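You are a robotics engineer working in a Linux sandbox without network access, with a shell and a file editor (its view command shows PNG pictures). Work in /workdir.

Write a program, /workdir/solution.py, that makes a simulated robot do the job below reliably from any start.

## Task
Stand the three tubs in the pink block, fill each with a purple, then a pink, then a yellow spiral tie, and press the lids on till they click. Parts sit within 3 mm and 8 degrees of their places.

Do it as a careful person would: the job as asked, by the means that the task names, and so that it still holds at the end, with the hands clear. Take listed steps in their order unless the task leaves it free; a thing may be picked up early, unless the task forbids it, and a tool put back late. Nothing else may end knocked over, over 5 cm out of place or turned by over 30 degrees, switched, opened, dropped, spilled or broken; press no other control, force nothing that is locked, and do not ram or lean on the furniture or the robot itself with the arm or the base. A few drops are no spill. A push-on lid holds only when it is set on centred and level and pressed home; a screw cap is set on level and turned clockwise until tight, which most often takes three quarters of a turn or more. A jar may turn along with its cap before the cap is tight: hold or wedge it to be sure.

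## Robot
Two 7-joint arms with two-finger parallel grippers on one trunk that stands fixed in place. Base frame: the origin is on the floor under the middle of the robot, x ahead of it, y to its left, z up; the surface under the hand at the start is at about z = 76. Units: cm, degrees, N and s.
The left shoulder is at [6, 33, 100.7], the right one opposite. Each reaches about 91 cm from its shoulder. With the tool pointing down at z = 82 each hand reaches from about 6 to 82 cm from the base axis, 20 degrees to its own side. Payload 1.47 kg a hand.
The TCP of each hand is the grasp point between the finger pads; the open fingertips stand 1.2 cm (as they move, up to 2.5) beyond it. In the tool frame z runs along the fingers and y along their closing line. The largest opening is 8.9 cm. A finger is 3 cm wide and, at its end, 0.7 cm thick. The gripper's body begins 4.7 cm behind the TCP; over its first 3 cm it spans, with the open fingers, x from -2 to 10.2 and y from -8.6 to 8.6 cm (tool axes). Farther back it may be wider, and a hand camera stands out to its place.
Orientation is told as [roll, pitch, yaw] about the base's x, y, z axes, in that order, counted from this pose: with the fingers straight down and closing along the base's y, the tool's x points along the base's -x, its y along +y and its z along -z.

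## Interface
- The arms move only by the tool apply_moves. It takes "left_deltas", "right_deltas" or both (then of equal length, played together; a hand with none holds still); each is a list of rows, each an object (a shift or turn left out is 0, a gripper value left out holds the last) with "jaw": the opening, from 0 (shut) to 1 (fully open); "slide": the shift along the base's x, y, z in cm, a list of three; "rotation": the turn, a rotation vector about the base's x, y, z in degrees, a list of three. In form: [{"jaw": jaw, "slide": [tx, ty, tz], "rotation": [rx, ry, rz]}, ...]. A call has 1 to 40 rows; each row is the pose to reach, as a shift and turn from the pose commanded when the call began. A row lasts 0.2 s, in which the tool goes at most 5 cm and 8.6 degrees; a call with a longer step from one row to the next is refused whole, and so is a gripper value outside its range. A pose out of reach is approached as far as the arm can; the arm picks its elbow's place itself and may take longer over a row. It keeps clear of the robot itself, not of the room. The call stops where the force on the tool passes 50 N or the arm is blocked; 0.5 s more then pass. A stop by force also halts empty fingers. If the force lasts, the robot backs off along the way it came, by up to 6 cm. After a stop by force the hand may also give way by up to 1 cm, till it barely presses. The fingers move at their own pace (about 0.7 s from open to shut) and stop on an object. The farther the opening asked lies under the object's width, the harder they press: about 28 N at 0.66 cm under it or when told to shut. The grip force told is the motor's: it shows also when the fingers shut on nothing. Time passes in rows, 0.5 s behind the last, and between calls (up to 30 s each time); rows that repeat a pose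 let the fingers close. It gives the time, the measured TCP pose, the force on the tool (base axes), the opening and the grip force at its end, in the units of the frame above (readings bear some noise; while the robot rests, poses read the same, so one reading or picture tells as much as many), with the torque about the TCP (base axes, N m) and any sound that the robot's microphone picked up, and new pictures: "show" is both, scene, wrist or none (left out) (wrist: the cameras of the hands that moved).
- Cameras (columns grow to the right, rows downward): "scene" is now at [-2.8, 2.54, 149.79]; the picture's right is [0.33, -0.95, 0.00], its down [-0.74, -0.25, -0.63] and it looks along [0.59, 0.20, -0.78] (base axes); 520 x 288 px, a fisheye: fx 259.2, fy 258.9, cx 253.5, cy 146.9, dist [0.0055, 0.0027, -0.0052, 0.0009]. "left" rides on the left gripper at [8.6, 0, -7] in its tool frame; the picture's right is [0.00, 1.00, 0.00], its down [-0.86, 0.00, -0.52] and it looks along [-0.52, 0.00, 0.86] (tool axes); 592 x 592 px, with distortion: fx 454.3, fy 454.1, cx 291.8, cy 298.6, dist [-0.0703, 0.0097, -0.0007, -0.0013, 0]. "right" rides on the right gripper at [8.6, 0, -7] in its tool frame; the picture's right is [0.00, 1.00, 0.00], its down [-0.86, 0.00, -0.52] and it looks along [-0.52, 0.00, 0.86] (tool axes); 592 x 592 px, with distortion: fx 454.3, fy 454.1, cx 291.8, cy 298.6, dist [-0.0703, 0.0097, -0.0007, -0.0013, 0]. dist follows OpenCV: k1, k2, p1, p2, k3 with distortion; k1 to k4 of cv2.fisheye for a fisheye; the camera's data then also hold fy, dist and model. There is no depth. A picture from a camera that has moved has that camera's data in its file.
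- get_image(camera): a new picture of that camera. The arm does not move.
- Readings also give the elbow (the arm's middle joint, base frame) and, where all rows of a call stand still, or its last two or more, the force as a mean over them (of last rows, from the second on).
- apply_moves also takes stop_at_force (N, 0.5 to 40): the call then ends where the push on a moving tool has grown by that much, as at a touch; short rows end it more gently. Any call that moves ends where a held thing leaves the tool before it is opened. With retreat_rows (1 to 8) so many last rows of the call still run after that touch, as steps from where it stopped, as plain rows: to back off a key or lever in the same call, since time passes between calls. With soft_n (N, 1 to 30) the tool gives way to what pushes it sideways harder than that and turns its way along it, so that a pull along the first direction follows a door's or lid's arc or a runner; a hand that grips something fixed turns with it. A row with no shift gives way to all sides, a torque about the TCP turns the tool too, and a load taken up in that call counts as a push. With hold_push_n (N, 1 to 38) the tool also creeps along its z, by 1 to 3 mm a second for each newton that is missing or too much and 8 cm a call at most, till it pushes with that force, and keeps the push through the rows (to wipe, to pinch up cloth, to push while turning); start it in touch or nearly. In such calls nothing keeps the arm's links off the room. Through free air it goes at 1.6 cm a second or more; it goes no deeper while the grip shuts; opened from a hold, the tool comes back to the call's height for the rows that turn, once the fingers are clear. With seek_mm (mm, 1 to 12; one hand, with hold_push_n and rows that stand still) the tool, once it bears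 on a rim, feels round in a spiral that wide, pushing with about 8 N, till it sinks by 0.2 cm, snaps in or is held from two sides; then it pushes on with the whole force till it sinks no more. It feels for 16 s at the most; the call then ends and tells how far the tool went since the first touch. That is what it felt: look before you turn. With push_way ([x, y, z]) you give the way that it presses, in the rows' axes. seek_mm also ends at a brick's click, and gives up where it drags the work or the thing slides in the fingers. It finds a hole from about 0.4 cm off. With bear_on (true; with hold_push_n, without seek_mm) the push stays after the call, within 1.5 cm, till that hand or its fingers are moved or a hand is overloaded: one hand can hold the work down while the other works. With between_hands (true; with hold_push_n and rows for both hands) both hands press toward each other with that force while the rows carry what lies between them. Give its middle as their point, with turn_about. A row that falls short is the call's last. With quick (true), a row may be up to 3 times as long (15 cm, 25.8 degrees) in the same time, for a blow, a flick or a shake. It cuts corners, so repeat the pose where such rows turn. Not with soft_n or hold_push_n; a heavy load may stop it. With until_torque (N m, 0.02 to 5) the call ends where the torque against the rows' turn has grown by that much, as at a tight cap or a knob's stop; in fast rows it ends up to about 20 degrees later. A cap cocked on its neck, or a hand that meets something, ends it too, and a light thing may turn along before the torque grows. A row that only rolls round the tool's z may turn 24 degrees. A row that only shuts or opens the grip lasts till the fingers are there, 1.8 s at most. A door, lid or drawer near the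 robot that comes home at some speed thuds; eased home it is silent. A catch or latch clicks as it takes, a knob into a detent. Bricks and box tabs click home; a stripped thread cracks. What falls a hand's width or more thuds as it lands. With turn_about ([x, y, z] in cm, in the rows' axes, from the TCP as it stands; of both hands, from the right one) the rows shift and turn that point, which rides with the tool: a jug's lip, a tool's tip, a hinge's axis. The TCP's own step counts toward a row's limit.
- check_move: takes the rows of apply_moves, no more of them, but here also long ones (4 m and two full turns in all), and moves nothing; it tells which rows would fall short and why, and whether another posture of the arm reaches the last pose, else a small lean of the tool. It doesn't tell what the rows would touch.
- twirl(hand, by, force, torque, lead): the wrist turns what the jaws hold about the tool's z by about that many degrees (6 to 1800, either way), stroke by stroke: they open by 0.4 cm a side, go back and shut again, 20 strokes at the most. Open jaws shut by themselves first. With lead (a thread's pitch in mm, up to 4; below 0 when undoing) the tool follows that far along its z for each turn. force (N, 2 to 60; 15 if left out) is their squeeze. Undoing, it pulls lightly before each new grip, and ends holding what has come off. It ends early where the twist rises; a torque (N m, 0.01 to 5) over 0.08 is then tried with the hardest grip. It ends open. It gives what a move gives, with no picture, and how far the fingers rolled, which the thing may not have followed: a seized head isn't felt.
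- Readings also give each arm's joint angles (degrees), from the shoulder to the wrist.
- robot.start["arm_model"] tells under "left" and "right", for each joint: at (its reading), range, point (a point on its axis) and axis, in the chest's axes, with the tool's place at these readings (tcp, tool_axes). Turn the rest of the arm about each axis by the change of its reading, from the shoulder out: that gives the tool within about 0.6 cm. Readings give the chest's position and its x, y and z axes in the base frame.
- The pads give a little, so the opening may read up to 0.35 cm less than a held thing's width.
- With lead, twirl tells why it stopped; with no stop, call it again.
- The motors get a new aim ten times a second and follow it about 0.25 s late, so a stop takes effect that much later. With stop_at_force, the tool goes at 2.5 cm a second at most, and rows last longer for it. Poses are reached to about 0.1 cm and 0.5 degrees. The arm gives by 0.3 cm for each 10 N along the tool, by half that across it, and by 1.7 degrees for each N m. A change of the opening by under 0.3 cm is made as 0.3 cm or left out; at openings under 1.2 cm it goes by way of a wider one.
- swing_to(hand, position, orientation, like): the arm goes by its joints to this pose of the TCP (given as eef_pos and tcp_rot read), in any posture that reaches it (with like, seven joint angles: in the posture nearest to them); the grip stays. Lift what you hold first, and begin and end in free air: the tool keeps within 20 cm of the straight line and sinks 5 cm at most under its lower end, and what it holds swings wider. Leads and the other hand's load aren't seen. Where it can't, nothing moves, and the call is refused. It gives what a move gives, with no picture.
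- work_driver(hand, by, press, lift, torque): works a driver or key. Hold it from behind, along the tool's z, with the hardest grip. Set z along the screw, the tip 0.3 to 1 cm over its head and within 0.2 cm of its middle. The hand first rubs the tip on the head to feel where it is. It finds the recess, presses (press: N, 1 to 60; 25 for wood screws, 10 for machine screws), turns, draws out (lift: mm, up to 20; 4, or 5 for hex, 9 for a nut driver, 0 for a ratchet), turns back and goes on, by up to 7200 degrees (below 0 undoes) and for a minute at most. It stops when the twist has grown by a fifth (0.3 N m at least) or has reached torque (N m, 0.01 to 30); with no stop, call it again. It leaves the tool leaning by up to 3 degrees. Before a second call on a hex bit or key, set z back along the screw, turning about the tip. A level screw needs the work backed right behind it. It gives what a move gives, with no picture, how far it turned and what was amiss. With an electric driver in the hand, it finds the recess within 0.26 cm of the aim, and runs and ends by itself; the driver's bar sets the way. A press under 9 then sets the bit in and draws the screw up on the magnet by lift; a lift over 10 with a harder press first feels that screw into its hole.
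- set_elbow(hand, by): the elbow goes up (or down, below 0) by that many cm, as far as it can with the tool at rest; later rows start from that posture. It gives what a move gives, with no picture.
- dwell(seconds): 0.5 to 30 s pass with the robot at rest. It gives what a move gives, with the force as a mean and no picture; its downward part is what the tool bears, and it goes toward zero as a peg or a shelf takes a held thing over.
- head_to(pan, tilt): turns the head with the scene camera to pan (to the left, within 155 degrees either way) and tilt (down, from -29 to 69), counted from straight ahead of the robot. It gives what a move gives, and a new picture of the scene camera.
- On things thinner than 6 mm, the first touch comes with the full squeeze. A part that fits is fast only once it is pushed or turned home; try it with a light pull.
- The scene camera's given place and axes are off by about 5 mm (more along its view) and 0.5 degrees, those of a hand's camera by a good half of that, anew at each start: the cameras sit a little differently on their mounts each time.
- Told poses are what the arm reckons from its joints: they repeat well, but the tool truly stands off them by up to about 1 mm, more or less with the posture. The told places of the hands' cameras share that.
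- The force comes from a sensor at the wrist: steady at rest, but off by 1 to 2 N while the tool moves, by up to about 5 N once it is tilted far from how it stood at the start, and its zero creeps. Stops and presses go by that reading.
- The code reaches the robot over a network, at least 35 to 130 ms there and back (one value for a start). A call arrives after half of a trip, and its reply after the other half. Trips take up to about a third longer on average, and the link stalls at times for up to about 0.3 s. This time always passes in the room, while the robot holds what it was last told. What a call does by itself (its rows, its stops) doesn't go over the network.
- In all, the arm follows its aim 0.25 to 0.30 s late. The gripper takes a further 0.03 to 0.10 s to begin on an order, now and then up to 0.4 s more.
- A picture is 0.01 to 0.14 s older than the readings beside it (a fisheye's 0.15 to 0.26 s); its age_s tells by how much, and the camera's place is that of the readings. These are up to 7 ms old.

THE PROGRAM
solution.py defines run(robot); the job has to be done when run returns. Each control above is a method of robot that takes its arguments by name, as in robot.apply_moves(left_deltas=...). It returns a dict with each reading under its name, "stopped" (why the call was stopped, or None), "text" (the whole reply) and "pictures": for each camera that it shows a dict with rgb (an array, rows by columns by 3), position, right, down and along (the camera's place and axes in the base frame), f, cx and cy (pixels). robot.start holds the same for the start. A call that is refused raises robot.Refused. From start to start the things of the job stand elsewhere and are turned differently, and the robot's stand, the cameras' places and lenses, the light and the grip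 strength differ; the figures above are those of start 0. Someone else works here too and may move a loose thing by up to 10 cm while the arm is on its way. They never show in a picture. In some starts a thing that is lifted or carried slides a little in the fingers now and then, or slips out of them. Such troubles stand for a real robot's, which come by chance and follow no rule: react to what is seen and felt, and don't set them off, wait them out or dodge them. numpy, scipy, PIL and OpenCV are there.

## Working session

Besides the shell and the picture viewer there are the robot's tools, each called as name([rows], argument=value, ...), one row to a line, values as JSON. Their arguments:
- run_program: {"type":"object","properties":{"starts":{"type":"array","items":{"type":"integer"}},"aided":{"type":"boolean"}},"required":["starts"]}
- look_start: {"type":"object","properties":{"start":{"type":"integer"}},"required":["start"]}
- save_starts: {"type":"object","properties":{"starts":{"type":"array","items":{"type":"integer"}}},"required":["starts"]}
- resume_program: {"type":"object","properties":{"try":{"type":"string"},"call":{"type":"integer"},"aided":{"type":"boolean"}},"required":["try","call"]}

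Start 0 reads:
time: 0.0
left_eef_pos: [39.51, 24.17, 109.63]
left_tcp_rot: [0.0, 0.0, 0.1]
left_contact_force: [0.0, 0.0, 0.0]
left_moment: [0.0, 0.0, 0.0]
left_opening: 8.88
left_grip_force: 0.0
left_joint angles: [68.6, -35.0, -37.8, 119.0, -20.6, 89.9, -143.8]
left_elbow: [4.11, 46.62, 127.11]
right_eef_pos: [38.32, -8.18, 110.3]
right_tcp_rot: [0.0, 0.0, -0.1]
right_contact_force: [0.0, 0.0, 0.0]
right_moment: [0.0, 0.0, 0.0]
right_opening: 8.88
right_grip_force: 0.1
right_joint angles: [43.4, -13.5, -5.1, 108.7, -1.2, 84.8, -141.4]
right_elbow: [5.1, -34.5, 130.39]
chest position: [0.01, 0.01, 100.72]
chest axes: [[1.0, 0.0004, 0.0], [-0.0004, 1.0, 0.0], [0.0, 0.0, 1.0]]
head pan, tilt: [19.0, 51.1]
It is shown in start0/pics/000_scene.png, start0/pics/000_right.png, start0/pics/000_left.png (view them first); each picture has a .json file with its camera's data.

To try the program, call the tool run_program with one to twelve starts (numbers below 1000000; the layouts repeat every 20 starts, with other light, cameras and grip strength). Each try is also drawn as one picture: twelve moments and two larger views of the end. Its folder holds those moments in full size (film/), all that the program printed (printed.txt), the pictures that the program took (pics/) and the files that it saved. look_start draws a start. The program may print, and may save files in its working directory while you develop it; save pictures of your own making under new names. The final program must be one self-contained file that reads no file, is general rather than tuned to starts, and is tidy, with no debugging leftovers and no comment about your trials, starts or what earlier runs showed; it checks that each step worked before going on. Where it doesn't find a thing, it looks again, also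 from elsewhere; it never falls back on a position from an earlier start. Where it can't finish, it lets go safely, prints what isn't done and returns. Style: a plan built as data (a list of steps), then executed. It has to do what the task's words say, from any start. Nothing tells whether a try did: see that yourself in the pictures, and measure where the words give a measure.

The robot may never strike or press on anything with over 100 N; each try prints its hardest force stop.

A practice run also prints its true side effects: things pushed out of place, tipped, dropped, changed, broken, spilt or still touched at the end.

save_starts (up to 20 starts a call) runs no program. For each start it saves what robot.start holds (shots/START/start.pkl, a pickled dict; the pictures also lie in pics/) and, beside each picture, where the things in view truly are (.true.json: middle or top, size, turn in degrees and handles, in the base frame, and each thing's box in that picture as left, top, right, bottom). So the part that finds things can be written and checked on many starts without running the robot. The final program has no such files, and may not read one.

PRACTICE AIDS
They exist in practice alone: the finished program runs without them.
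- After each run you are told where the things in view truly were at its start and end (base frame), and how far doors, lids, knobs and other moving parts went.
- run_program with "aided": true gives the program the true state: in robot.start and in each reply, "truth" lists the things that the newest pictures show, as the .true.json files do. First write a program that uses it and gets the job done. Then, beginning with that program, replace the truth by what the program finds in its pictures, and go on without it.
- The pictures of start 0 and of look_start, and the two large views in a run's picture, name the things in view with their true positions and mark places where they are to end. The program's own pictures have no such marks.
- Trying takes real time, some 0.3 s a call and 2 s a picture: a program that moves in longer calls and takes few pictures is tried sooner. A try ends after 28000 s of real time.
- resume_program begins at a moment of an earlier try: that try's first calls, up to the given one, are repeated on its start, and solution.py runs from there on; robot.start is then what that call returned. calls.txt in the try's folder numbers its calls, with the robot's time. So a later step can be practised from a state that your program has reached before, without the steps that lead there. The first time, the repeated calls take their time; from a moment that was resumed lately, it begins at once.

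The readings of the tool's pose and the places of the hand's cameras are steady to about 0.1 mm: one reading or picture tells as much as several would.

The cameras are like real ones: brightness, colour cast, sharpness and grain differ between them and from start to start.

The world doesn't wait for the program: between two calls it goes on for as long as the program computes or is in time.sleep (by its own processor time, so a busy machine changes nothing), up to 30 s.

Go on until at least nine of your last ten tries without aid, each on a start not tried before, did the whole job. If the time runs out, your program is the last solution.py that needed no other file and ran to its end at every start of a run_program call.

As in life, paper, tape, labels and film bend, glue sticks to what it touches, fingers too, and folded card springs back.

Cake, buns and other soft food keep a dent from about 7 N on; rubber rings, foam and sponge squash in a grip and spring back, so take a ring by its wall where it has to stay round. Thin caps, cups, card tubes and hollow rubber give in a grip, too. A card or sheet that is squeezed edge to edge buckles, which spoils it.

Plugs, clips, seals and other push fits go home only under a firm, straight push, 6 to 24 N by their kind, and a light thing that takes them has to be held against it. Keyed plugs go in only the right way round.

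```bash
cd /workdir; ls -laR . | head -50; cat start0/pics/*.json; nproc; python3 -V
```

```text
.:
total 16
drwxr-xr-x  4 agent agent 4096 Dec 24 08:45 .
drwxr-xr-x 22 root  root  4096 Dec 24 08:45 ..
drwxr-xr-x  2 agent agent 4096 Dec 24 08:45 pics
drwxr-xr-x  3 agent agent 4096 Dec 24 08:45 start0

./pics:
total 8
drwxr-xr-x 2 agent agent 4096 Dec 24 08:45 .
drwxr-xr-x 4 agent agent 4096 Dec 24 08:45 ..

./start0:
total 12
drwxr-xr-x 3 agent agent 4096 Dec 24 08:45 .
drwxr-xr-x 4 agent agent 4096 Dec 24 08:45 ..
drwxr-xr-x 2 agent agent 4096 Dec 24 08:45 pics

./start0/pics:
total 1092
drwxr-xr-x 2 agent agent   4096 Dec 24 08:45 .
drwxr-xr-x 3 agent agent   4096 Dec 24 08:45 ..
-rw-r--r-- 1 agent agent    274 Jan  1  1970 000_left.json
-rw-r--r-- 1 agent agent 404190 Jan  1  1970 000_left.png
-rw-r--r-- 1 agent agent    275 Jan  1  1970 000_right.json
-rw-r--r-- 1 agent agent 434952 Jan  1  1970 000_right.png
-rw-r--r-- 1 agent agent    269 Jan  1  1970 000_scene.json
-rw-r--r-- 1 agent agent 252276 Jan  1  1970 000_scene.png
{"position": [30.93, 24.1, 116.68], "right": [-0.0005, 1.0, -0.0007], "down": [0.8561, 0.0008, 0.5168], "along": [0.5168, -0.0004, -0.8561], "f": 454.3, "cx": 291.8, "cy": 298.6, "fy": 454.1, "dist": [-0.0703, 0.0097, -0.0007, -0.0013, 0], "model": "radial", "age_s": 0.073}{"position": [29.75, -8.19, 117.33], "right": [0.0015, 1.0, -0.0009], "down": [0.8564, -0.0009, 0.5163], "along": [0.5163, -0.0017, -0.8564], "f": 454.3, "cx": 291.8, "cy": 298.6, "fy": 454.1, "dist": [-0.0703, 0.0097, -0.0007, -0.0013, 0], "model": "radial", "age_s": 0.099}{"position": [-2.8, 2.54, 149.79], "right": [0.3252, -0.9456, 0.0], "down": [-0.736, -0.2531, -0.6278], "along": [0.5937, 0.2042, -0.7783], "f": 259.2, "cx": 253.5, "cy": 146.9, "fy": 258.9, "dist": [0.0055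, 0.0027, -0.0052, 0.0009], "model": "fisheye", "age_s": 0.232}2
Python 3.13.15
```

View /workdir/start0/pics/000_scene.png

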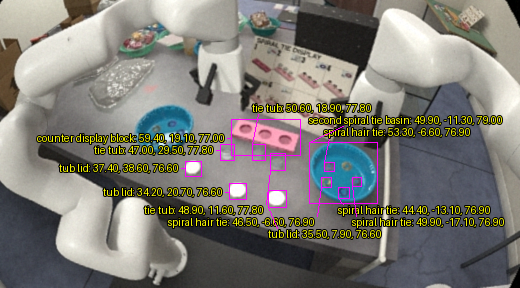

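View /workdir/start0/pics/000_right.png

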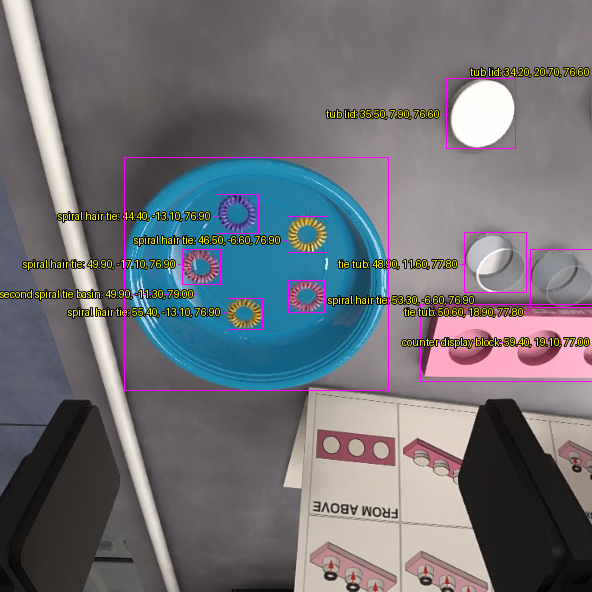

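View /workdir/start0/pics/000_left.png

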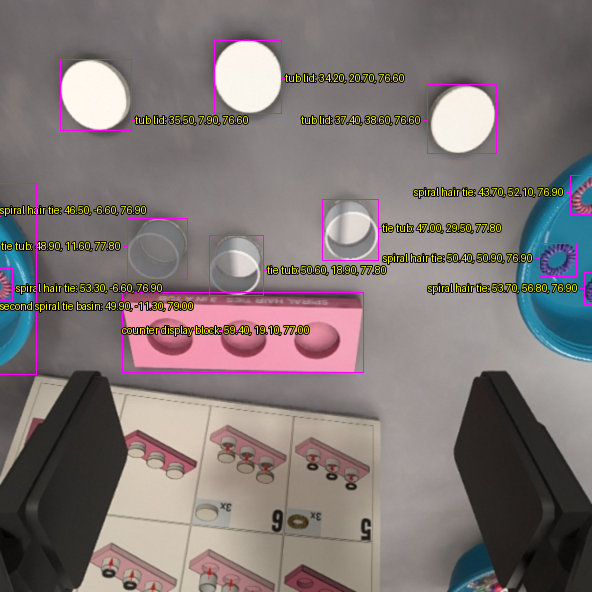

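save_starts(starts=[0,1,2,3,4,5,6,7,8,9,10,11,12,13,14,15,16,17,18,19])

```text
shots/0: start.pkl, pics/000_scene.true.json, pics/000_right.true.json, pics/000_left.true.json
shots/1: start.pkl, pics/000_scene.true.json, pics/000_right.true.json, pics/000_left.true.json
shots/2: start.pkl, pics/000_scene.true.json, pics/000_right.true.json, pics/000_left.true.json
shots/3: start.pkl, pics/000_scene.true.json, pics/000_right.true.json, pics/000_left.true.json
shots/4: start.pkl, pics/000_scene.true.json, pics/000_right.true.json, pics/000_left.true.json
shots/5: start.pkl, pics/000_scene.true.json, pics/000_right.true.json, pics/000_left.true.json
shots/6: start.pkl, pics/000_scene.true.json, pics/000_right.true.json, pics/000_left.true.json
shots/7: start.pkl, pics/000_scene.true.json, pics/000_right.true.json, pics/000_left.true.json
shots/8: start.pkl, pics/000_scene.true.json, pics/000_right.true.json, pics/000_left.true.json
shots/9: start.pkl, pics/000_scene.true.json, pics/000_right.true.json, pics/000_left.true.json
shots/10: start.pkl, pics/000_scene.true.json, pics/000_right.true.json, pics/000_left.true.json
shots/11: start.pkl, pics/000_scene.true.json, pics/000_right.true.json, pics/000_left.true.json
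shots/12: start.pkl, pics/000_scene.true.json, pics/000_right.true.json, pics/000_left.true.json
shots/13: start.pkl, pics/000_scene.true.json, pics/000_right.true.json, pics/000_left.true.json
shots/14: start.pkl, pics/000_scene.true.json, pics/000_right.true.json, pics/000_left.true.json
shots/15: start.pkl, pics/000_scene.true.json, pics/000_right.true.json, pics/000_left.true.json
shots/16: start.pkl, pics/000_scene.true.json, pics/000_right.true.json, pics/000_left.true.json
shots/17: start.pkl, pics/000_scene.true.json, pics/000_right.true.json, pics/000_left.true.json
shots/18: start.pkl, pics/000_scene.true.json, pics/000_right.true.json, pics/000_left.true.json
shots/19: start.pkl, pics/000_scene.true.json, pics/000_right.true.json, pics/000_left.true.json
```

```bash
cd /workdir; ls -R shots/0; cat shots/0/pics/000_scene.true.json; echo; cat shots/0/pics/000_left.true.json; echo; python3 -c "
import pickle
d=pickle.load(open('shots/0/start.pkl','rb'))
for k,v in d.items():
    if k=='pictures':
        for c,p in v.items(): print(c,{a:(b if a!='rgb' else b.shape) for a,b in p.items()})
    else: print(k,':',v)
"; pip list 2>/dev/null
```

```text
shots/0:
pics
start.pkl

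shots/0/pics:
000_left.json
000_left.png
000_left.true.json
000_right.json
000_right.png
000_right.true.json
000_scene.json
000_scene.png
000_scene.true.json
{"time_s": 0.0, "things": [{"name": "counter display block", "centre": [59.4, 19.1, 77.0], "size": [24.4, 8.4, 2.0], "yaw": -92.0, "tilt": 0, "foot_top_z": [76.0, 78.0], "box": [231, 119, 300, 155]}, {"name": "tie tub", "centre": [47.0, 29.5, 77.8], "size": [4.7, 4.6, 3.6], "yaw": 99.0, "tilt": 0, "foot_top_z": [76.0, 79.6], "box": [220, 144, 234, 160]}, {"name": "spiral hair tie", "centre": [50.4, 50.9, 76.9], "size": [3.7, 3.6, 0.9], "yaw": 92.0, "tilt": 0, "foot_top_z": [76.4, 77.3]}, {"name": "spiral hair tie", "centre": [53.3, -6.6, 76.9], "size": [3.7, 3.6, 0.9], "yaw": 116.0, "tilt": 0, "foot_top_z": [76.4, 77.3], "box": [324, 162, 334, 171]}, {"name": "tie tub", "centre": [50.6, 18.9, 77.8], "size": [4.7, 4.6, 3.6], "yaw": -98.0, "tilt": 0, "foot_top_z": [76.0, 79.6], "box": [252, 144, 265, 160]}, {"name": "spiral hair tie", "centre": [44.4, -13.1, 76.9], "size": [3.7, 3.6, 0.9], "yaw": 139.0, "tilt": 0, "foot_top_z": [76.4, 77.3], "box": [338, 187, 349, 198]}, {"name": "spiral hair tie", "centre": [43.7, 52.1, 76.9], "size": [3.7, 3.6, 0.9], "yaw": 149.0, "tilt": 0, "foot_top_z": [76.4, 77.3]}, {"name": "spiral hair tie", "centre": [55.4, -13.1, 76.9], "size": [3.7, 3.6, 0.9], "yaw": 173.0, "tilt": 0, "foot_top_z": [76.4, 77.3]}, {"name": "tie tub", "centre": [48.9, 11.6, 77.8], "size": [4.7, 4.6, 3.6], "yaw": -90.0, "tilt": 0, "foot_top_z": [76.0, 79.6], "box": [270, 153, 285, 170]}, {"name": "spiral hair tie", "centre": [53.7, 56.8, 76.9], "size": [3.7, 3.6, 0.9], "yaw": 172.0, "tilt": 0, "foot_top_z": [76.4, 77.3]}, {"name": "spiral hair tie", "centre": [49.9, -17.1, 76.9], "size": [3.7, 3.6, 0.9], "yaw":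 -164.0, "tilt": 0, "foot_top_z": [76.4, 77.3], "box": [352, 177, 361, 186]}, {"name": "spiral hair tie", "centre": [46.5, -6.6, 76.9], "size": [3.7, 3.6, 0.9], "yaw": -147.0, "tilt": 0, "foot_top_z": [76.4, 77.3], "box": [321, 177, 331, 187]}, {"name": "tub lid", "centre": [37.4, 38.6, 76.6], "size": [5.5, 5.4, 1.2], "yaw": 0.0, "tilt": 0, "foot_top_z": [76.0, 77.2], "box": [185, 161, 201, 176]}, {"name": "tub lid", "centre": [34.2, 20.7, 76.6], "size": [5.5, 5.4, 1.2], "yaw": -170.0, "tilt": 0, "foot_top_z": [76.0, 77.2], "box": [229, 183, 246, 199]}, {"name": "tub lid", "centre": [35.5, 7.9, 76.6], "size": [5.5, 5.4, 1.2], "yaw": -168.0, "tilt": 0, "foot_top_z": [76.0, 77.2], "box": [268, 190, 286, 207]}, {"name": "second spiral tie basin", "centre": [49.9, -11.3, 79.0], "size": [23.6, 23.6, 6.0], "yaw": -81.0, "tilt": 0, "foot_top_z": [76.0, 82.0], "box": [309, 142, 377, 203]}]}
{"time_s": 0.0, "things": [{"name": "counter display block", "centre": [59.4, 19.1, 77.0], "size": [24.4, 8.4, 2.0], "yaw": -92.0, "tilt": 0, "foot_top_z": [76.0, 78.0], "box": [122, 292, 363, 372]}, {"name": "tie tub", "centre": [47.0, 29.5, 77.8], "size": [4.7, 4.6, 3.6], "yaw": 99.0, "tilt": 0, "foot_top_z": [76.0, 79.6], "box": [322, 199, 378, 260]}, {"name": "spiral hair tie", "centre": [50.4, 50.9, 76.9], "size": [3.7, 3.6, 0.9], "yaw": 92.0, "tilt": 0, "foot_top_z": [76.4, 77.3], "box": [539, 243, 576, 276]}, {"name": "spiral hair tie", "centre": [53.3, -6.6, 76.9], "size": [3.7, 3.6, 0.9], "yaw": 116.0, "tilt": 0, "foot_top_z": [76.4, 77.3], "box": [-23, 268, 12, 300]}, {"name": "tie tub", "centre": [50.6, 18.9, 77.8], "size": [4.7, 4.6, 3.6], "yaw": -98.0, "tilt": 0, "foot_top_z": [76.0, 79.6], "box": [209, 235, 263, 295]}, {"name": "spiral hair tie", "centre": [44.4, -13.1, 76.9], "size":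 [3.7, 3.6, 0.9], "yaw": 139.0, "tilt": 0, "foot_top_z": [76.4, 77.3]}, {"name": "spiral hair tie", "centre": [43.7, 52.1, 76.9], "size": [3.7, 3.6, 0.9], "yaw": 149.0, "tilt": 0, "foot_top_z": [76.4, 77.3], "box": [570, 175, 604, 214]}, {"name": "spiral hair tie", "centre": [55.4, -13.1, 76.9], "size": [3.7, 3.6, 0.9], "yaw": 173.0, "tilt": 0, "foot_top_z": [76.4, 77.3]}, {"name": "tie tub", "centre": [48.9, 11.6, 77.8], "size": [4.7, 4.6, 3.6], "yaw": -90.0, "tilt": 0, "foot_top_z": [76.0, 79.6], "box": [127, 218, 187, 279]}, {"name": "spiral hair tie", "centre": [53.7, 56.8, 76.9], "size": [3.7, 3.6, 0.9], "yaw": 172.0, "tilt": 0, "foot_top_z": [76.4, 77.3], "box": [584, 272, 604, 304]}, {"name": "spiral hair tie", "centre": [49.9, -17.1, 76.9], "size": [3.7, 3.6, 0.9], "yaw": -164.0, "tilt": 0, "foot_top_z": [76.4, 77.3]}, {"name": "spiral hair tie", "centre": [46.5, -6.6, 76.9], "size": [3.7, 3.6, 0.9], "yaw": -147.0, "tilt": 0, "foot_top_z": [76.4, 77.3], "box": [-22, 207, -8, 240]}, {"name": "tub lid", "centre": [37.4, 38.6, 76.6], "size": [5.5, 5.4, 1.2], "yaw": 0.0, "tilt": 0, "foot_top_z": [76.0, 77.2], "box": [427, 84, 496, 153]}, {"name": "tub lid", "centre": [34.2, 20.7, 76.6], "size": [5.5, 5.4, 1.2], "yaw": -170.0, "tilt": 0, "foot_top_z": [76.0, 77.2], "box": [214, 40, 281, 113]}, {"name": "tub lid", "centre": [35.5, 7.9, 76.6], "size": [5.5, 5.4, 1.2], "yaw": -168.0, "tilt": 0, "foot_top_z": [76.0, 77.2], "box": [60, 59, 131, 130]}, {"name": "second spiral tie basin", "centre": [49.9, -11.3, 79.0], "size": [23.6, 23.6, 6.0], "yaw": -81.0, "tilt": 0, "foot_top_z": [76.0, 82.0], "box": [-22, 183, 36, 374]}]}
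stopped : None
text : time: 0.0
left_eef_pos: [39.51, 24.17, 109.63]
left_tcp_rot: [0.0, 0.0, 0.1]
left_contact_force: [0.0, 0.0, 0.0]
left_moment: [0.0, 0.0, 0.0]
left_opening: 8.88
left_grip_force: 0.0
left_joint angles: [68.6, -35.0, -37.8, 119.0, -20.6, 89.9, -143.8]
left_elbow: [4.11, 46.62, 127.11]
right_eef_pos: [38.32, -8.18, 110.3]
right_tcp_rot: [0.0, 0.0, -0.1]
right_contact_force: [0.0, 0.0, 0.0]
right_moment: [0.0, 0.0, 0.0]
right_opening: 8.88
right_grip_force: 0.1
right_joint angles: [43.4, -13.5, -5.1, 108.7, -1.2, 84.8, -141.4]
right_elbow: [5.1, -34.5, 130.39]
chest position: [0.01, 0.01, 100.72]
chest axes: [[1.0, 0.0004, 0.0], [-0.0004, 1.0, 0.0], [0.0, 0.0, 1.0]]
head pan, tilt: [19.0, 51.1]
time : 0.0
left_eef_pos : [39.51, 24.17, 109.63]
left_tcp_rot : [0.0, 0.0, 0.1]
left_contact_force : [0.0, 0.0, 0.0]
left_moment : [0.0, 0.0, 0.0]
left_opening : 8.88
left_grip_force : 0.0
left_joint angles : [68.6, -35.0, -37.8, 119.0, -20.6, 89.9, -143.8]
left_elbow : [4.11, 46.62, 127.11]
right_eef_pos : [38.32, -8.18, 110.3]
right_tcp_rot : [0.0, 0.0, -0.1]
right_contact_force : [0.0, 0.0, 0.0]
right_moment : [0.0, 0.0, 0.0]
right_opening : 8.88
right_grip_force : 0.1
right_joint angles : [43.4, -13.5, -5.1, 108.7, -1.2, 84.8, -141.4]
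right_elbow : [5.1, -34.5, 130.39]
chest position : [0.01, 0.01, 100.72]
chest axes : [[1.0, 0.0004, 0.0], [-0.0004, 1.0, 0.0], [0.0, 0.0, 1.0]]
head pan, tilt : [19.0, 51.1]
scene {'position': array([ -2.8 ,   2.54, 149.79]), 'right': array([ 0.3252, -0.9456,  0.    ]), 'down': array([-0.736 , -0.2531, -0.6278]), 'along': array([ 0.5937,  0.2042, -0.7783]), 'f': 259.2, 'cx': 253.5, 'cy': 146.9, 'fy': 258.9, 'dist': array([ 0.0055,  0.0027, -0.0052,  0.0009]), 'model': 'fisheye', 'age_s': 0.232, 'rgb': (288, 520, 3)}
right {'position': array([ 29.75,  -8.19, 117.33]), 'right': array([ 1.5e-03,  1.0e+00, -9.0e-04]), 'down': array([ 0.8564, -0.0009,  0.5163]), 'along': array([ 0.5163, -0.0017, -0.8564]), 'f': 454.3, 'cx': 291.8, 'cy': 298.6, 'fy': 454.1, 'dist': array([-0.0703,  0.0097, -0.0007, -0.0013,  0.    ]), 'model': 'radial', 'age_s': 0.099, 'rgb': (592, 592, 3)}
left {'position': array([ 30.93,  24.1 , 116.68]), 'right': array([-5.e-04,  1.e+00, -7.e-04]), 'down': array([8.561e-01, 8.000e-04, 5.168e-01]), 'along': array([ 5.168e-01, -4.000e-04, -8.561e-01]), 'f': 454.3, 'cx': 291.8, 'cy': 298.6, 'fy': 454.1, 'dist': array([-0.0703,  0.0097, -0.0007, -0.0013,  0.    ]), 'model': 'radial', 'age_s': 0.073, 'rgb': (592, 592, 3)}
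arm_model : {'left': {'at': [68.64, -34.96, -37.83, 118.97, -20.61, 89.95, -143.78], 'range': [[-175.0, 175.0], [-116.0, 118.0], [-175.0, 175.0], [-3.0, 181.0], [-175.0, 175.0], [-95.0, 178.0], [-175.0, 175.0]], 'point': [[6.0, 33.0, 0.0], [6.0, 33.0, 0.0], [-0.11, 48.64, 24.01], [4.12, 46.64, 26.39], [33.38, 28.62, 33.61], [33.38, 28.62, 33.61], [39.52, 24.13, 23.91]], 'axis': [[0.0, 0.0, -1.0], [0.9313, 0.3642, 0.0], [0.2087, -0.5336, -0.8196], [0.5525, 0.7558, -0.3515], [-0.8071, 0.5904, 0.001], [0.5904, 0.8071, 0.0006], [-0.0003, -0.0005, 1.0]], 'slides': [False, False, False, False, False, False, False], 'tcp': [39.52, 24.14, 8.93], 'tool_axes': [[-1.0, -0.0006, -0.0003], [-0.0006, 1.0, 0.0005], [0.0003, 0.0005, -1.0]]}, 'right': {'at': [43.37, -13.48, -5.06, 108.68, -1.18, 84.76, -141.36], 'range': [[-175.0, 175.0], [-116.0, 118.0], [-175.0, 175.0], [-3.0, 181.0], [-175.0, 175.0], [-95.0, 178.0], [-175.0, 175.0]], 'point': [[6.0, -33.0, 0.0], [6.0, -33.0, 0.0], [1.04, -37.69, 28.49], [5.05, -34.53, 29.71], [32.37, -12.95, 34.29], [32.37, -12.95, 34.29], [38.31, -8.22, 24.59]], 'axis': [[0.0, 0.0, 1.0], [-0.6867, 0.7269, 0.0], [-0.1694, -0.16, 0.9725], [-0.6218, 0.7829, 0.0205], [0.7786, 0.6208, -0.0915], [-0.6234, 0.7819, 0.0001], [-0.0002, 0.0, -1.0]], 'slides': [False, False, False, False, False, False, False], 'tcp': [38.31, -8.22, 9.61], 'tool_axes': [[-1.0, 0.0014, 0.0002], [0.0014, 1.0, 0.0], [-0.0002, 0.0, -1.0]]}}
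```

```bash
cd /workdir; cat > truth.py <<'E'
import json,pickle,numpy as np
def truth(s):
    out={}
    for c in ['scene','left','right']:
        for t in json.load(open(f'shots/{s}/pics/000_{c}.true.json'))['things']:
            out[(t['name'],tuple(t['centre']))]=t
    return [out[k] for k in sorted(out)]
def start(s): return pickle.load(open(f'shots/{s}/start.pkl','rb'))
if __name__=='__main__':
  for s in range(20):
    d=start(s)
    print('---',s,d['left_eef_pos'],d['right_eef_pos'],d['head pan, tilt'],d['chest position'])
    T=truth(s)
    for n in sorted(set(t['name'] for t in T)):
        tt=[t for t in T if t['name']==n]
        print('  ',n,tt[0]['size'],[t['centre'] for t in tt], tt[0]['yaw'] if 'block' in n else '')
E
python3 truth.py
python3 -c "
from truth import *
from PIL import Image
for k in range(2):
    ims=[start(s)['pictures']['scene']['rgb'] for s in range(k*10,k*10+10)]
    ims+= [ims[0]*0]*2
    Image.fromarray(np.vstack([np.hstack(ims[i*3:i*3+3]) for i in range(4)])).save(f'/tmp/sc{k}.png')
"
```

```text
--- 0 [39.51, 24.17, 109.63] [38.32, -8.18, 110.3] [19.0, 51.1] [0.01, 0.01, 100.72]
   counter display block [24.4, 8.4, 2.0] [[59.4, 19.1, 77.0]] -92.0
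   second spiral tie basin [23.6, 23.6, 6.0] [[49.9, -11.3, 79.0]] 
   spiral hair tie [3.7, 3.6, 0.9] [[43.7, 52.1, 76.9], [44.4, -13.1, 76.9], [46.5, -6.6, 76.9], [49.9, -17.1, 76.9], [50.4, 50.9, 76.9], [53.3, -6.6, 76.9], [53.7, 56.8, 76.9], [55.4, -13.1, 76.9]] 
   tie tub [4.7, 4.6, 3.6] [[47.0, 29.5, 77.8], [48.9, 11.6, 77.8], [50.6, 18.9, 77.8]] 
   tub lid [5.5, 5.4, 1.2] [[34.2, 20.7, 76.6], [35.5, 7.9, 76.6], [37.4, 38.6, 76.6]] 
--- 1 [35.17, 17.29, 109.49] [43.68, -15.31, 102.21] [32.6, 47.5] [0.01, 0.02, 100.68]
   counter display block [24.4, 8.4, 2.0] [[55.7, 14.2, 77.0]] -88.0
   second spiral tie basin [23.6, 23.6, 6.0] [[42.9, -12.2, 79.0]] 
   spiral hair tie [3.7, 3.6, 0.9] [[37.1, -12.7, 76.9], [40.5, -6.8, 76.9], [41.6, 41.5, 76.9], [41.7, -17.8, 76.9], [47.2, -8.3, 76.9], [47.9, -15.1, 76.9], [48.3, 40.0, 76.9], [51.7, 46.0, 76.9]] 
   tie tub [4.7, 4.6, 3.6] [[40.5, 28.8, 77.8], [45.1, 15.3, 77.8], [71.8, -12.3, 77.8]] 
   tub lid [5.5, 5.4, 1.2] [[30.8, 13.8, 76.6], [31.0, 27.4, 76.6], [34.7, 5.7, 76.6]] 
--- 2 [42.95, 17.19, 104.29] [43.68, -15.43, 107.16] [12.3, 61.5] [0.01, -0.01, 100.69]
   counter display block [24.4, 8.4, 2.0] [[55.1, 15.0, 77.0]] -98.0
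   first spiral tie basin [23.6, 23.6, 6.0] [[45.4, 46.9, 79.0]] 
   second spiral tie basin [23.6, 23.6, 6.0] [[49.7, -12.9, 79.0]] 
   spiral hair tie [3.7, 3.6, 0.9] [[44.1, -14.4, 76.9], [46.5, -8.1, 76.9], [46.7, 41.3, 76.9], [49.4, -18.7, 76.9], [51.2, 46.4, 76.9], [53.3, -8.4, 76.9], [55.1, -15.0, 76.9]] 
   tie tub [4.7, 4.6, 3.6] [[41.9, 27.2, 77.8], [43.1, 7.0, 77.8], [43.1, 18.9, 77.8]] 
   tub lid [5.5, 5.4, 1.2] [[31.4, 6.2, 76.6], [32.5, 24.8, 76.6], [32.7, 15.2, 76.6]] 
--- 3 [37.42, 11.63, 107.29] [43.7, -15.26, 103.79] [4.3, 54.9] [0.0, -0.01, 100.7]
   counter display block [24.4, 8.4, 2.0] [[52.6, 17.2, 77.0]] -90.0
   spiral hair tie [3.7, 3.6, 0.9] [[34.6, 46.5, 76.9], [40.5, 43.1, 76.9], [41.9, -18.9, 76.9], [42.9, 53.9, 76.9], [45.0, -12.8, 76.9], [45.6, 47.6, 76.9], [46.8, -23.6, 76.9], [51.7, -13.7, 76.9], [52.9, -20.5, 76.9]] 
   tie tub [4.7, 4.6, 3.6] [[38.5, 0.1, 77.8], [38.5, 13.7, 77.8], [40.9, 23.6, 77.8]] 
   tub lid [5.5, 5.4, 1.2] [[27.9, 3.8, 76.6], [27.9, 15.4, 76.6], [31.9, 27.3, 76.6]] 
--- 4 [41.68, 20.2, 107.41] [37.98, -9.79, 108.83] [21.0, 48.8] [0.0, 0.01, 100.7]
   counter display block [24.4, 8.4, 2.0] [[54.8, 19.6, 77.0]] -91.0
   second spiral tie basin [23.6, 23.6, 6.0] [[44.4, -10.6, 79.0]] 
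   spiral hair tie [3.7, 3.6, 0.9] [[38.6, -10.6, 76.9], [41.5, 44.1, 76.9], [42.6, -5.1, 76.9], [42.7, -16.1, 76.9], [48.1, 42.4, 76.9], [49.1, -7.2, 76.9], [49.2, -14.0, 76.9], [51.8, 48.1, 76.9]] 
   tie tub [4.7, 4.6, 3.6] [[34.1, 14.3, 77.8], [42.6, 15.8, 77.8], [45.1, 25.3, 77.8]] 
   tub lid [5.5, 5.4, 1.2] [[25.7, 14.7, 76.6], [26.3, 35.0, 76.6], [35.8, 25.3, 76.6]] 
--- 5 [42.56, 18.22, 103.64] [40.83, -21.84, 108.29] [18.1, 62.5] [0.01, 0.0, 100.7]
   counter display block [24.4, 8.4, 2.0] [[50.9, 15.1, 77.0]] -91.0
   first spiral tie basin [23.6, 23.6, 6.0] [[35.7, 47.8, 79.0]] 
   leaflet [42.0, 19.3, 26.5] [[68.0, 19.7, 89.3]] 
   second spiral tie basin [23.6, 23.6, 6.0] [[41.5, -16.2, 79.0]] 
   spiral hair tie [3.7, 3.6, 0.9] [[35.7, -16.8, 76.9], [35.9, 53.6, 76.9], [39.1, -10.9, 76.9], [40.2, -21.9, 76.9], [45.8, -12.4, 76.9], [46.5, -19.1, 76.9]] 
   tie tub [4.7, 4.6, 3.6] [[36.5, 7.5, 77.8], [38.0, 18.3, 77.8], [40.8, 29.3, 77.8]] 
   tub lid [5.5, 5.4, 1.2] [[25.4, 27.3, 76.6], [27.0, 4.4, 76.6], [29.3, 18.3, 76.6]] 
--- 6 [37.93, 9.55, 106.59] [42.1, -25.32, 110.88] [-4.6, 59.4] [0.01, -0.01, 100.7]
   counter display block [24.4, 8.4, 2.0] [[57.9, 11.9, 77.0]] -91.0
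   spiral hair tie [3.7, 3.6, 0.9] [[35.7, -21.3, 76.9], [39.3, -15.5, 76.9], [40.1, -26.5, 76.9], [45.9, -17.1, 76.9], [46.4, -23.9, 76.9], [47.5, 42.4, 76.9], [52.4, 52.3, 76.9], [54.2, 41.4, 76.9], [57.2, 47.5, 76.9]] 
   tie tub [4.7, 4.6, 3.6] [[43.1, -1.4, 77.8], [48.8, 12.2, 77.8], [60.1, -7.6, 77.8]] 
   tub lid [5.5, 5.4, 1.2] [[34.1, 23.6, 76.6], [37.3, 10.6, 76.6], [46.9, 21.6, 76.6]] 
--- 7 [42.22, 18.9, 101.32] [36.56, -14.04, 108.95] [8.8, 53.2] [-0.0, -0.01, 100.7]
   counter display block [24.4, 8.4, 2.0] [[58.1, 17.9, 77.0]] -84.0
   first spiral tie basin [23.6, 23.6, 6.0] [[47.6, 49.0, 79.0]] 
   leaflet [42.0, 19.3, 26.5] [[75.4, 25.6, 89.3]] 
   second spiral tie basin [23.6, 23.6, 6.0] [[49.1, -17.4, 79.0]] 
   spiral hair tie [3.7, 3.6, 0.9] [[43.4, -18.2, 76.9], [46.6, -12.2, 76.9], [48.1, -23.1, 76.9], [48.6, 43.3, 76.9], [53.3, -13.4, 76.9], [54.2, -20.1, 76.9]] 
   tie tub [4.7, 4.6, 3.6] [[45.2, 28.2, 77.8], [48.1, 15.9, 77.8], [66.1, -3.7, 77.8]] 
   tub lid [5.5, 5.4, 1.2] [[37.2, 8.6, 76.6], [37.3, 19.6, 76.6], [46.4, 4.8, 76.6]] 
--- 8 [44.48, 21.99, 102.06] [42.39, -18.56, 102.79] [5.3, 50.2] [0.0, 0.0, 100.69]
   counter display block [24.4, 8.4, 2.0] [[52.9, 15.1, 77.0]] 81.0
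   second spiral tie basin [23.6, 23.6, 6.0] [[35.4, -15.9, 79.0]] 
   spiral hair tie [3.7, 3.6, 0.9] [[29.7, -16.7, 76.9], [32.9, -10.7, 76.9], [34.5, -21.6, 76.9], [39.6, -11.8, 76.9], [40.1, 43.5, 76.9], [40.6, -18.6, 76.9], [43.4, 54.0, 76.9], [46.9, 43.5, 76.9]] 
   tie tub [4.7, 4.6, 3.6] [[33.3, 18.7, 77.8], [41.0, 12.1, 77.8], [41.9, 27.2, 77.8]] 
   tub lid [5.5, 5.4, 1.2] [[26.8, 28.3, 76.6], [29.2, 1.8, 76.6], [53.9, -7.3, 76.6]] 
--- 9 [36.51, 14.2, 107.87] [47.01, -25.37, 102.32] [-6.2, 57.3] [-0.01, -0.01, 100.69]
   counter display block [24.4, 8.4, 2.0] [[48.8, 13.4, 77.0]] -90.0
   spiral hair tie [3.7, 3.6, 0.9] [[30.0, -14.5, 76.9], [33.2, -8.5, 76.9], [33.7, 47.9, 76.9], [34.8, -19.4, 76.9], [38.6, 43.2, 76.9], [39.9, -9.6, 76.9], [40.9, -16.4, 76.9], [43.5, 53.1, 76.9], [44.6, 46.4, 76.9]] 
   tie tub [4.7, 4.6, 3.6] [[36.8, 25.3, 77.8], [39.1, 16.3, 77.8], [53.4, -5.5, 77.8]] 
   tub lid [5.5, 5.4, 1.2] [[27.1, 24.9, 76.6], [29.4, 17.0, 76.6], [34.6, 4.2, 76.6]] 
--- 10 [41.24, 20.99, 108.67] [43.19, -16.48, 106.81] [30.1, 49.7] [0.01, -0.0, 100.71]
   counter display block [24.4, 8.4, 2.0] [[59.4, 21.5, 77.0]] -106.0
   first spiral tie basin [23.6, 23.6, 6.0] [[40.6, 53.0, 79.0]] 
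   second spiral tie basin [23.6, 23.6, 6.0] [[39.5, -8.6, 79.0]] 
   spiral hair tie [3.7, 3.6, 0.9] [[33.8, -9.3, 76.9], [36.9, 48.5, 76.9], [37.1, -3.4, 76.9], [38.4, -14.3, 76.9], [43.7, 48.1, 76.9], [43.8, -4.7, 76.9], [44.6, -11.5, 76.9]] 
   tie tub [4.7, 4.6, 3.6] [[41.9, 16.1, 77.8], [61.5, 1.6, 77.8], [63.4, 41.3, 77.8]] 
   tub lid [5.5, 5.4, 1.2] [[32.6, 9.0, 76.6], [33.7, 28.7, 76.6], [46.1, 33.4, 76.6]] 
--- 11 [44.92, 11.06, 101.26] [41.14, -21.18, 102.42] [22.9, 58.9] [-0.0, -0.0, 100.69]
   counter display block [24.4, 8.4, 2.0] [[53.1, 12.4, 77.0]] -93.0
   second spiral tie basin [23.6, 23.6, 6.0] [[35.4, -18.3, 79.0]] 
   spiral hair tie [3.7, 3.6, 0.9] [[29.7, -19.5, 76.9], [32.1, 39.1, 76.9], [32.5, -13.3, 76.9], [34.7, -24.1, 76.9], [36.9, 49.1, 76.9], [39.3, -14.1, 76.9], [40.7, -20.7, 76.9], [41.8, 44.4, 76.9]] 
   tie tub [4.7, 4.6, 3.6] [[37.9, 19.2, 77.8], [42.3, -0.8, 77.8], [55.0, 35.3, 77.8]] 
   tub lid [5.5, 5.4, 1.2] [[25.4, 13.4, 76.6], [26.5, 22.3, 76.6], [33.7, 2.6, 76.6]] 
--- 12 [34.83, 17.74, 110.91] [44.88, -21.33, 107.31] [-5.4, 39.0] [-0.02, -0.0, 100.69]
   counter display block [24.4, 8.4, 2.0] [[58.2, 14.4, 77.0]] -80.0
   spiral hair tie [3.7, 3.6, 0.9] [[36.1, -15.4, 76.9], [39.2, -9.3, 76.9], [40.8, 42.2, 76.9], [40.9, -20.2, 76.9], [45.9, -10.4, 76.9], [47.0, -17.1, 76.9], [47.0, 51.3, 76.9], [47.3, 40.3, 76.9], [51.2, 45.9, 76.9]] 
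   tie tub [4.7, 4.6, 3.6] [[44.1, 17.4, 77.8], [44.7, 9.9, 77.8], [63.4, -3.5, 77.8]] 
   tub lid [5.5, 5.4, 1.2] [[30.8, 15.5, 76.6], [33.5, 2.4, 76.6], [35.7, 27.0, 76.6]] 
--- 13 [43.19, 16.72, 101.92] [41.3, -20.83, 108.26] [9.7, 60.6] [0.0, -0.01, 100.68]
   counter display block [24.4, 8.4, 2.0] [[53.4, 18.9, 77.0]] -73.0
   leaflet [42.0, 19.3, 26.5] [[75.8, 12.2, 89.3]] 
   second spiral tie basin [23.6, 23.6, 6.0] [[37.2, -15.2, 79.0]] 
   spiral hair tie [3.7, 3.6, 0.9] [[31.4, -16.1, 76.9], [34.6, -10.0, 76.9], [36.2, -21.0, 76.9], [41.3, -11.2, 76.9], [42.3, -17.9, 76.9], [45.3, 54.5, 76.9], [46.1, 43.5, 76.9]] 
   tie tub [4.7, 4.6, 3.6] [[36.0, 25.2, 77.8], [38.4, 16.1, 77.8], [55.3, -4.1, 77.8]] 
   tub lid [5.5, 5.4, 1.2] [[25.8, 30.2, 76.6], [29.2, 15.6, 76.6], [29.9, 7.2, 76.6]] 
--- 14 [43.56, 15.65, 105.9] [42.11, -19.2, 101.75] [22.3, 61.2] [0.0, -0.01, 100.7]
   counter display block [24.4, 8.4, 2.0] [[63.7, 15.7, 77.0]] -91.0
   second spiral tie basin [23.6, 23.6, 6.0] [[54.9, -17.6, 79.0]] 
   spiral hair tie [3.7, 3.6, 0.9] [[49.2, -18.7, 76.9], [52.1, -12.5, 76.9], [54.2, -23.4, 76.9], [54.4, 44.2, 76.9], [58.8, -13.3, 76.9], [60.2, -20.0, 76.9], [61.1, 42.5, 76.9], [64.7, 48.2, 76.9]] 
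   tie tub [4.7, 4.6, 3.6] [[47.6, 24.2, 77.8], [47.9, 16.6, 77.8], [52.8, 6.3, 77.8]] 
   tub lid [5.5, 5.4, 1.2] [[35.4, 18.2, 76.6], [35.6, 0.6, 76.6], [39.3, 35.8, 76.6]] 
--- 15 [41.62, 20.17, 107.46] [42.55, -18.26, 101.34] [36.9, 68.8] [-0.0, -0.01, 100.71]
   counter display block [24.4, 8.4, 2.0] [[51.9, 14.0, 77.0]] 106.0
   second spiral tie basin [23.6, 23.6, 6.0] [[43.8, -14.3, 79.0]] 
   spiral hair tie [3.7, 3.6, 0.9] [[35.3, 40.1, 76.9], [38.1, -15.6, 76.9], [40.7, -9.3, 76.9], [42.2, 39.9, 76.9], [43.3, -20.0, 76.9], [44.5, 46.4, 76.9], [47.5, -9.8, 76.9], [49.1, -16.5, 76.9]] 
   tie tub [4.7, 4.6, 3.6] [[38.4, 15.4, 77.8], [39.0, 5.8, 77.8], [39.4, 23.4, 77.8]] 
   tub lid [5.5, 5.4, 1.2] [[27.7, 5.5, 76.6], [28.2, 26.1, 76.6], [30.4, 14.9, 76.6]] 
--- 16 [42.33, 18.75, 101.94] [42.05, -19.41, 104.4] [5.7, 52.0] [-0.01, -0.01, 100.7]
   counter display block [24.4, 8.4, 2.0] [[54.3, 18.7, 77.0]] -91.0
   first spiral tie basin [23.6, 23.6, 6.0] [[48.2, 50.6, 79.0]] 
   leaflet [42.0, 19.3, 26.5] [[76.7, 12.7, 89.3]] 
   second spiral tie basin [23.6, 23.6, 6.0] [[45.5, -13.8, 79.0]] 
   spiral hair tie [3.7, 3.6, 0.9] [[39.8, -15.0, 76.9], [42.6, -8.8, 76.9], [44.9, -19.6, 76.9], [49.3, -9.5, 76.9], [49.4, 44.9, 76.9], [50.8, -16.1, 76.9]] 
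   tie tub [4.7, 4.6, 3.6] [[38.2, 21.1, 77.8], [43.3, 28.7, 77.8], [45.2, 5.8, 77.8]] 
   tub lid [5.5, 5.4, 1.2] [[29.7, 22.1, 76.6], [35.3, 31.9, 76.6], [36.3, 4.1, 76.6]] 
--- 17 [41.1, 21.3, 109.27] [43.47, -15.74, 107.11] [2.3, 51.1] [0.0, 0.0, 100.69]
   counter display block [24.4, 8.4, 2.0] [[55.8, 18.3, 77.0]] -83.0
   spiral hair tie [3.7, 3.6, 0.9] [[36.2, -12.9, 76.9], [36.4, 50.3, 76.9], [38.3, -6.4, 76.9], [41.8, -16.9, 76.9], [42.6, 59.4, 76.9], [42.9, 48.4, 76.9], [45.1, -6.4, 76.9], [46.8, 54.1, 76.9], [47.3, -12.8, 76.9]] 
   tie tub [4.7, 4.6, 3.6] [[45.4, 16.2, 77.8], [60.2, 43.2, 77.8], [63.6, 0.3, 77.8]] 
   tub lid [5.5, 5.4, 1.2] [[30.7, 31.9, 76.6], [33.0, 12.7, 76.6], [43.0, 28.0, 76.6]] 
--- 18 [42.08, 19.3, 103.66] [36.98, -13.05, 110.54] [34.1, 61.0] [-0.01, 0.01, 100.7]
   counter display block [24.4, 8.4, 2.0] [[51.0, 21.0, 77.0]] -90.0
   first spiral tie basin [23.6, 23.6, 6.0] [[36.8, 52.9, 79.0]] 
   leaflet [42.0, 19.3, 26.5] [[68.6, 11.7, 89.3]] 
   second spiral tie basin [23.6, 23.6, 6.0] [[43.2, -13.1, 79.0]] 
   spiral hair tie [3.7, 3.6, 0.9] [[37.5, -14.1, 76.9], [38.4, 47.3, 76.9], [40.4, -8.0, 76.9], [42.4, -18.8, 76.9], [47.2, -8.9, 76.9], [48.4, -15.6, 76.9]] 
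   tie tub [4.7, 4.6, 3.6] [[36.5, 10.0, 77.8], [42.0, 34.1, 77.8], [62.6, 38.3, 77.8]] 
   tub lid [5.5, 5.4, 1.2] [[28.6, 3.6, 76.6], [30.4, 33.2, 76.6], [41.3, 21.9, 76.6]] 
--- 19 [45.09, 23.22, 109.05] [41.28, -20.95, 101.89] [21.0, 38.8] [-0.0, 0.01, 100.7]
   counter display block [24.4, 8.4, 2.0] [[51.4, 13.9, 77.0]] -82.0
   spiral hair tie [3.7, 3.6, 0.9] [[30.9, -18.5, 76.9], [31.2, 37.5, 76.9], [32.4, -11.9, 76.9], [35.6, 47.7, 76.9], [36.7, -22.1, 76.9], [38.0, 36.9, 76.9], [39.2, -11.3, 76.9], [40.7, 43.2, 76.9], [41.8, -17.6, 76.9]] 
   tie tub [4.7, 4.6, 3.6] [[31.2, 24.2, 77.8], [37.5, 4.2, 77.8], [40.6, 20.1, 77.8]] 
   tub lid [5.5, 5.4, 1.2] [[27.7, 15.0, 76.6], [28.8, 6.0, 76.6], [54.4, 36.7, 76.6]] 
```

View /tmp/sc0.png

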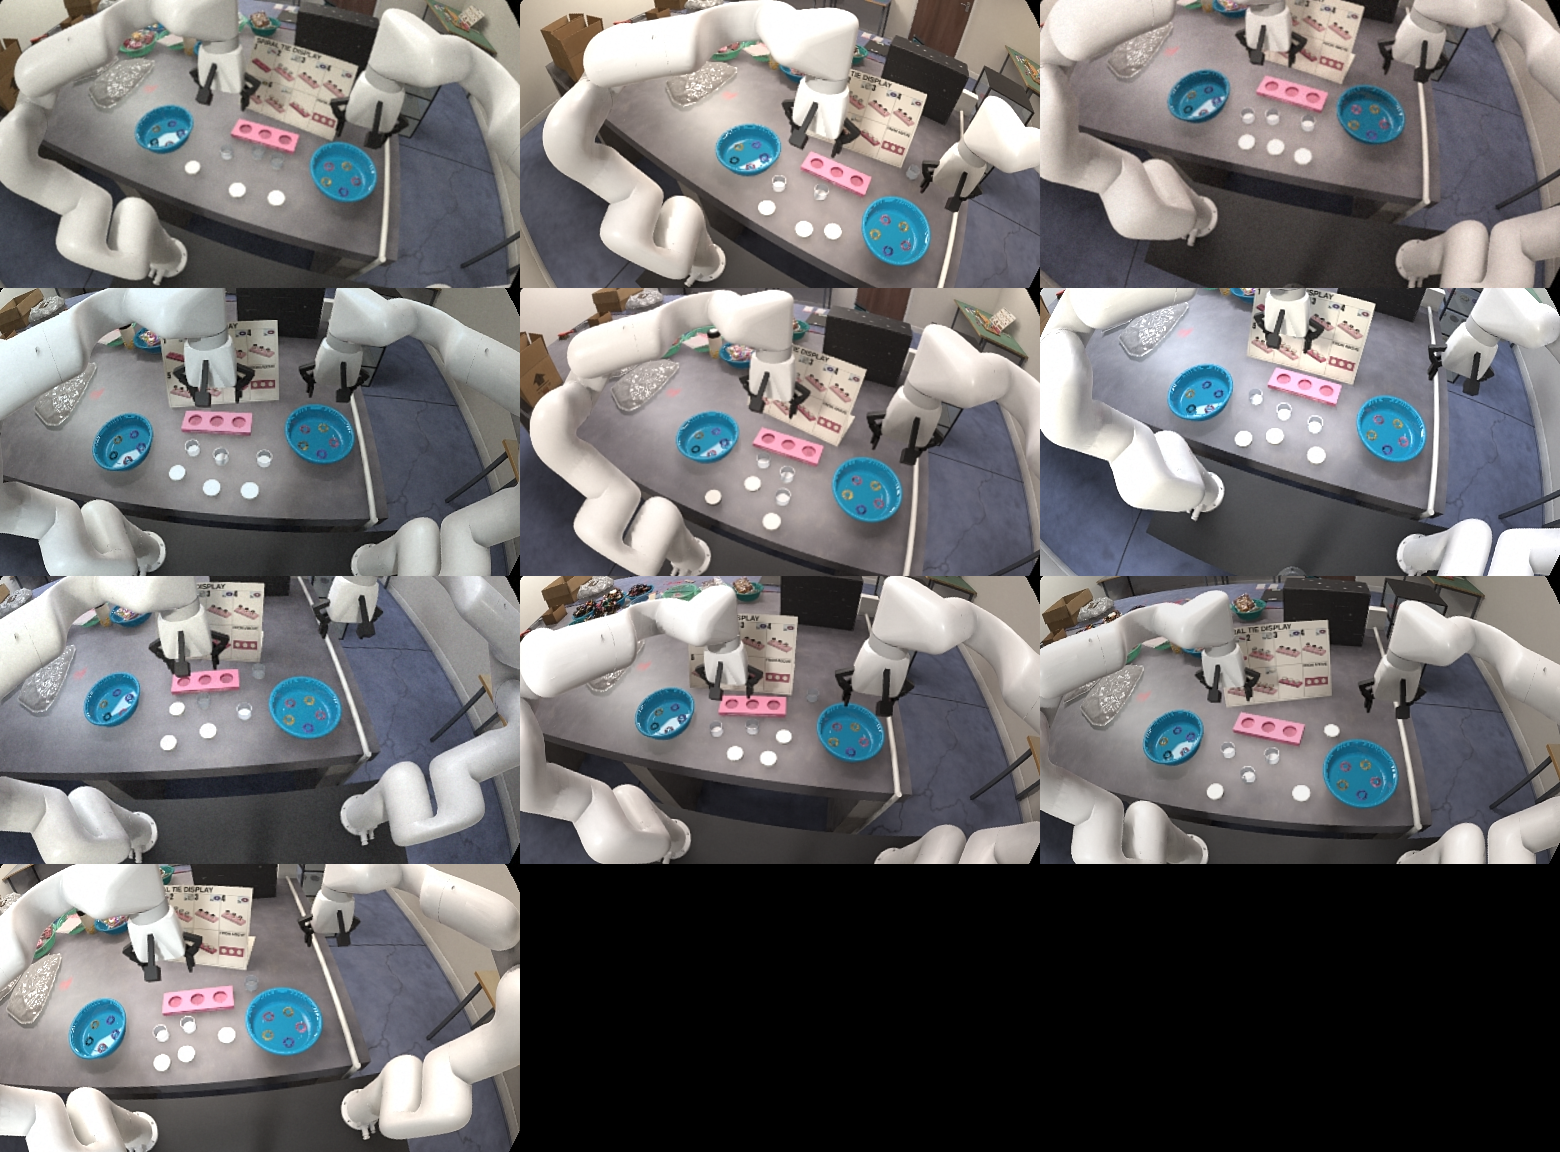

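```bash
cd /workdir; python3 -c "
from truth import *
from PIL import Image
ims=[start(s)['pictures']['left']['rgb'] for s in [1,2,3,5,6,7]]
Image.fromarray(np.vstack([np.hstack(ims[i*3:i*3+3]) for i in range(2)])).save(f'/tmp/l0.png')
ims=[start(s)['pictures']['right']['rgb'] for s in [1,2,3,5,6,7]]
Image.fromarray(np.vstack([np.hstack(ims[i*3:i*3+3]) for i in range(2)])).save(f'/tmp/r0.png')
"
```

```text
(no output)
```

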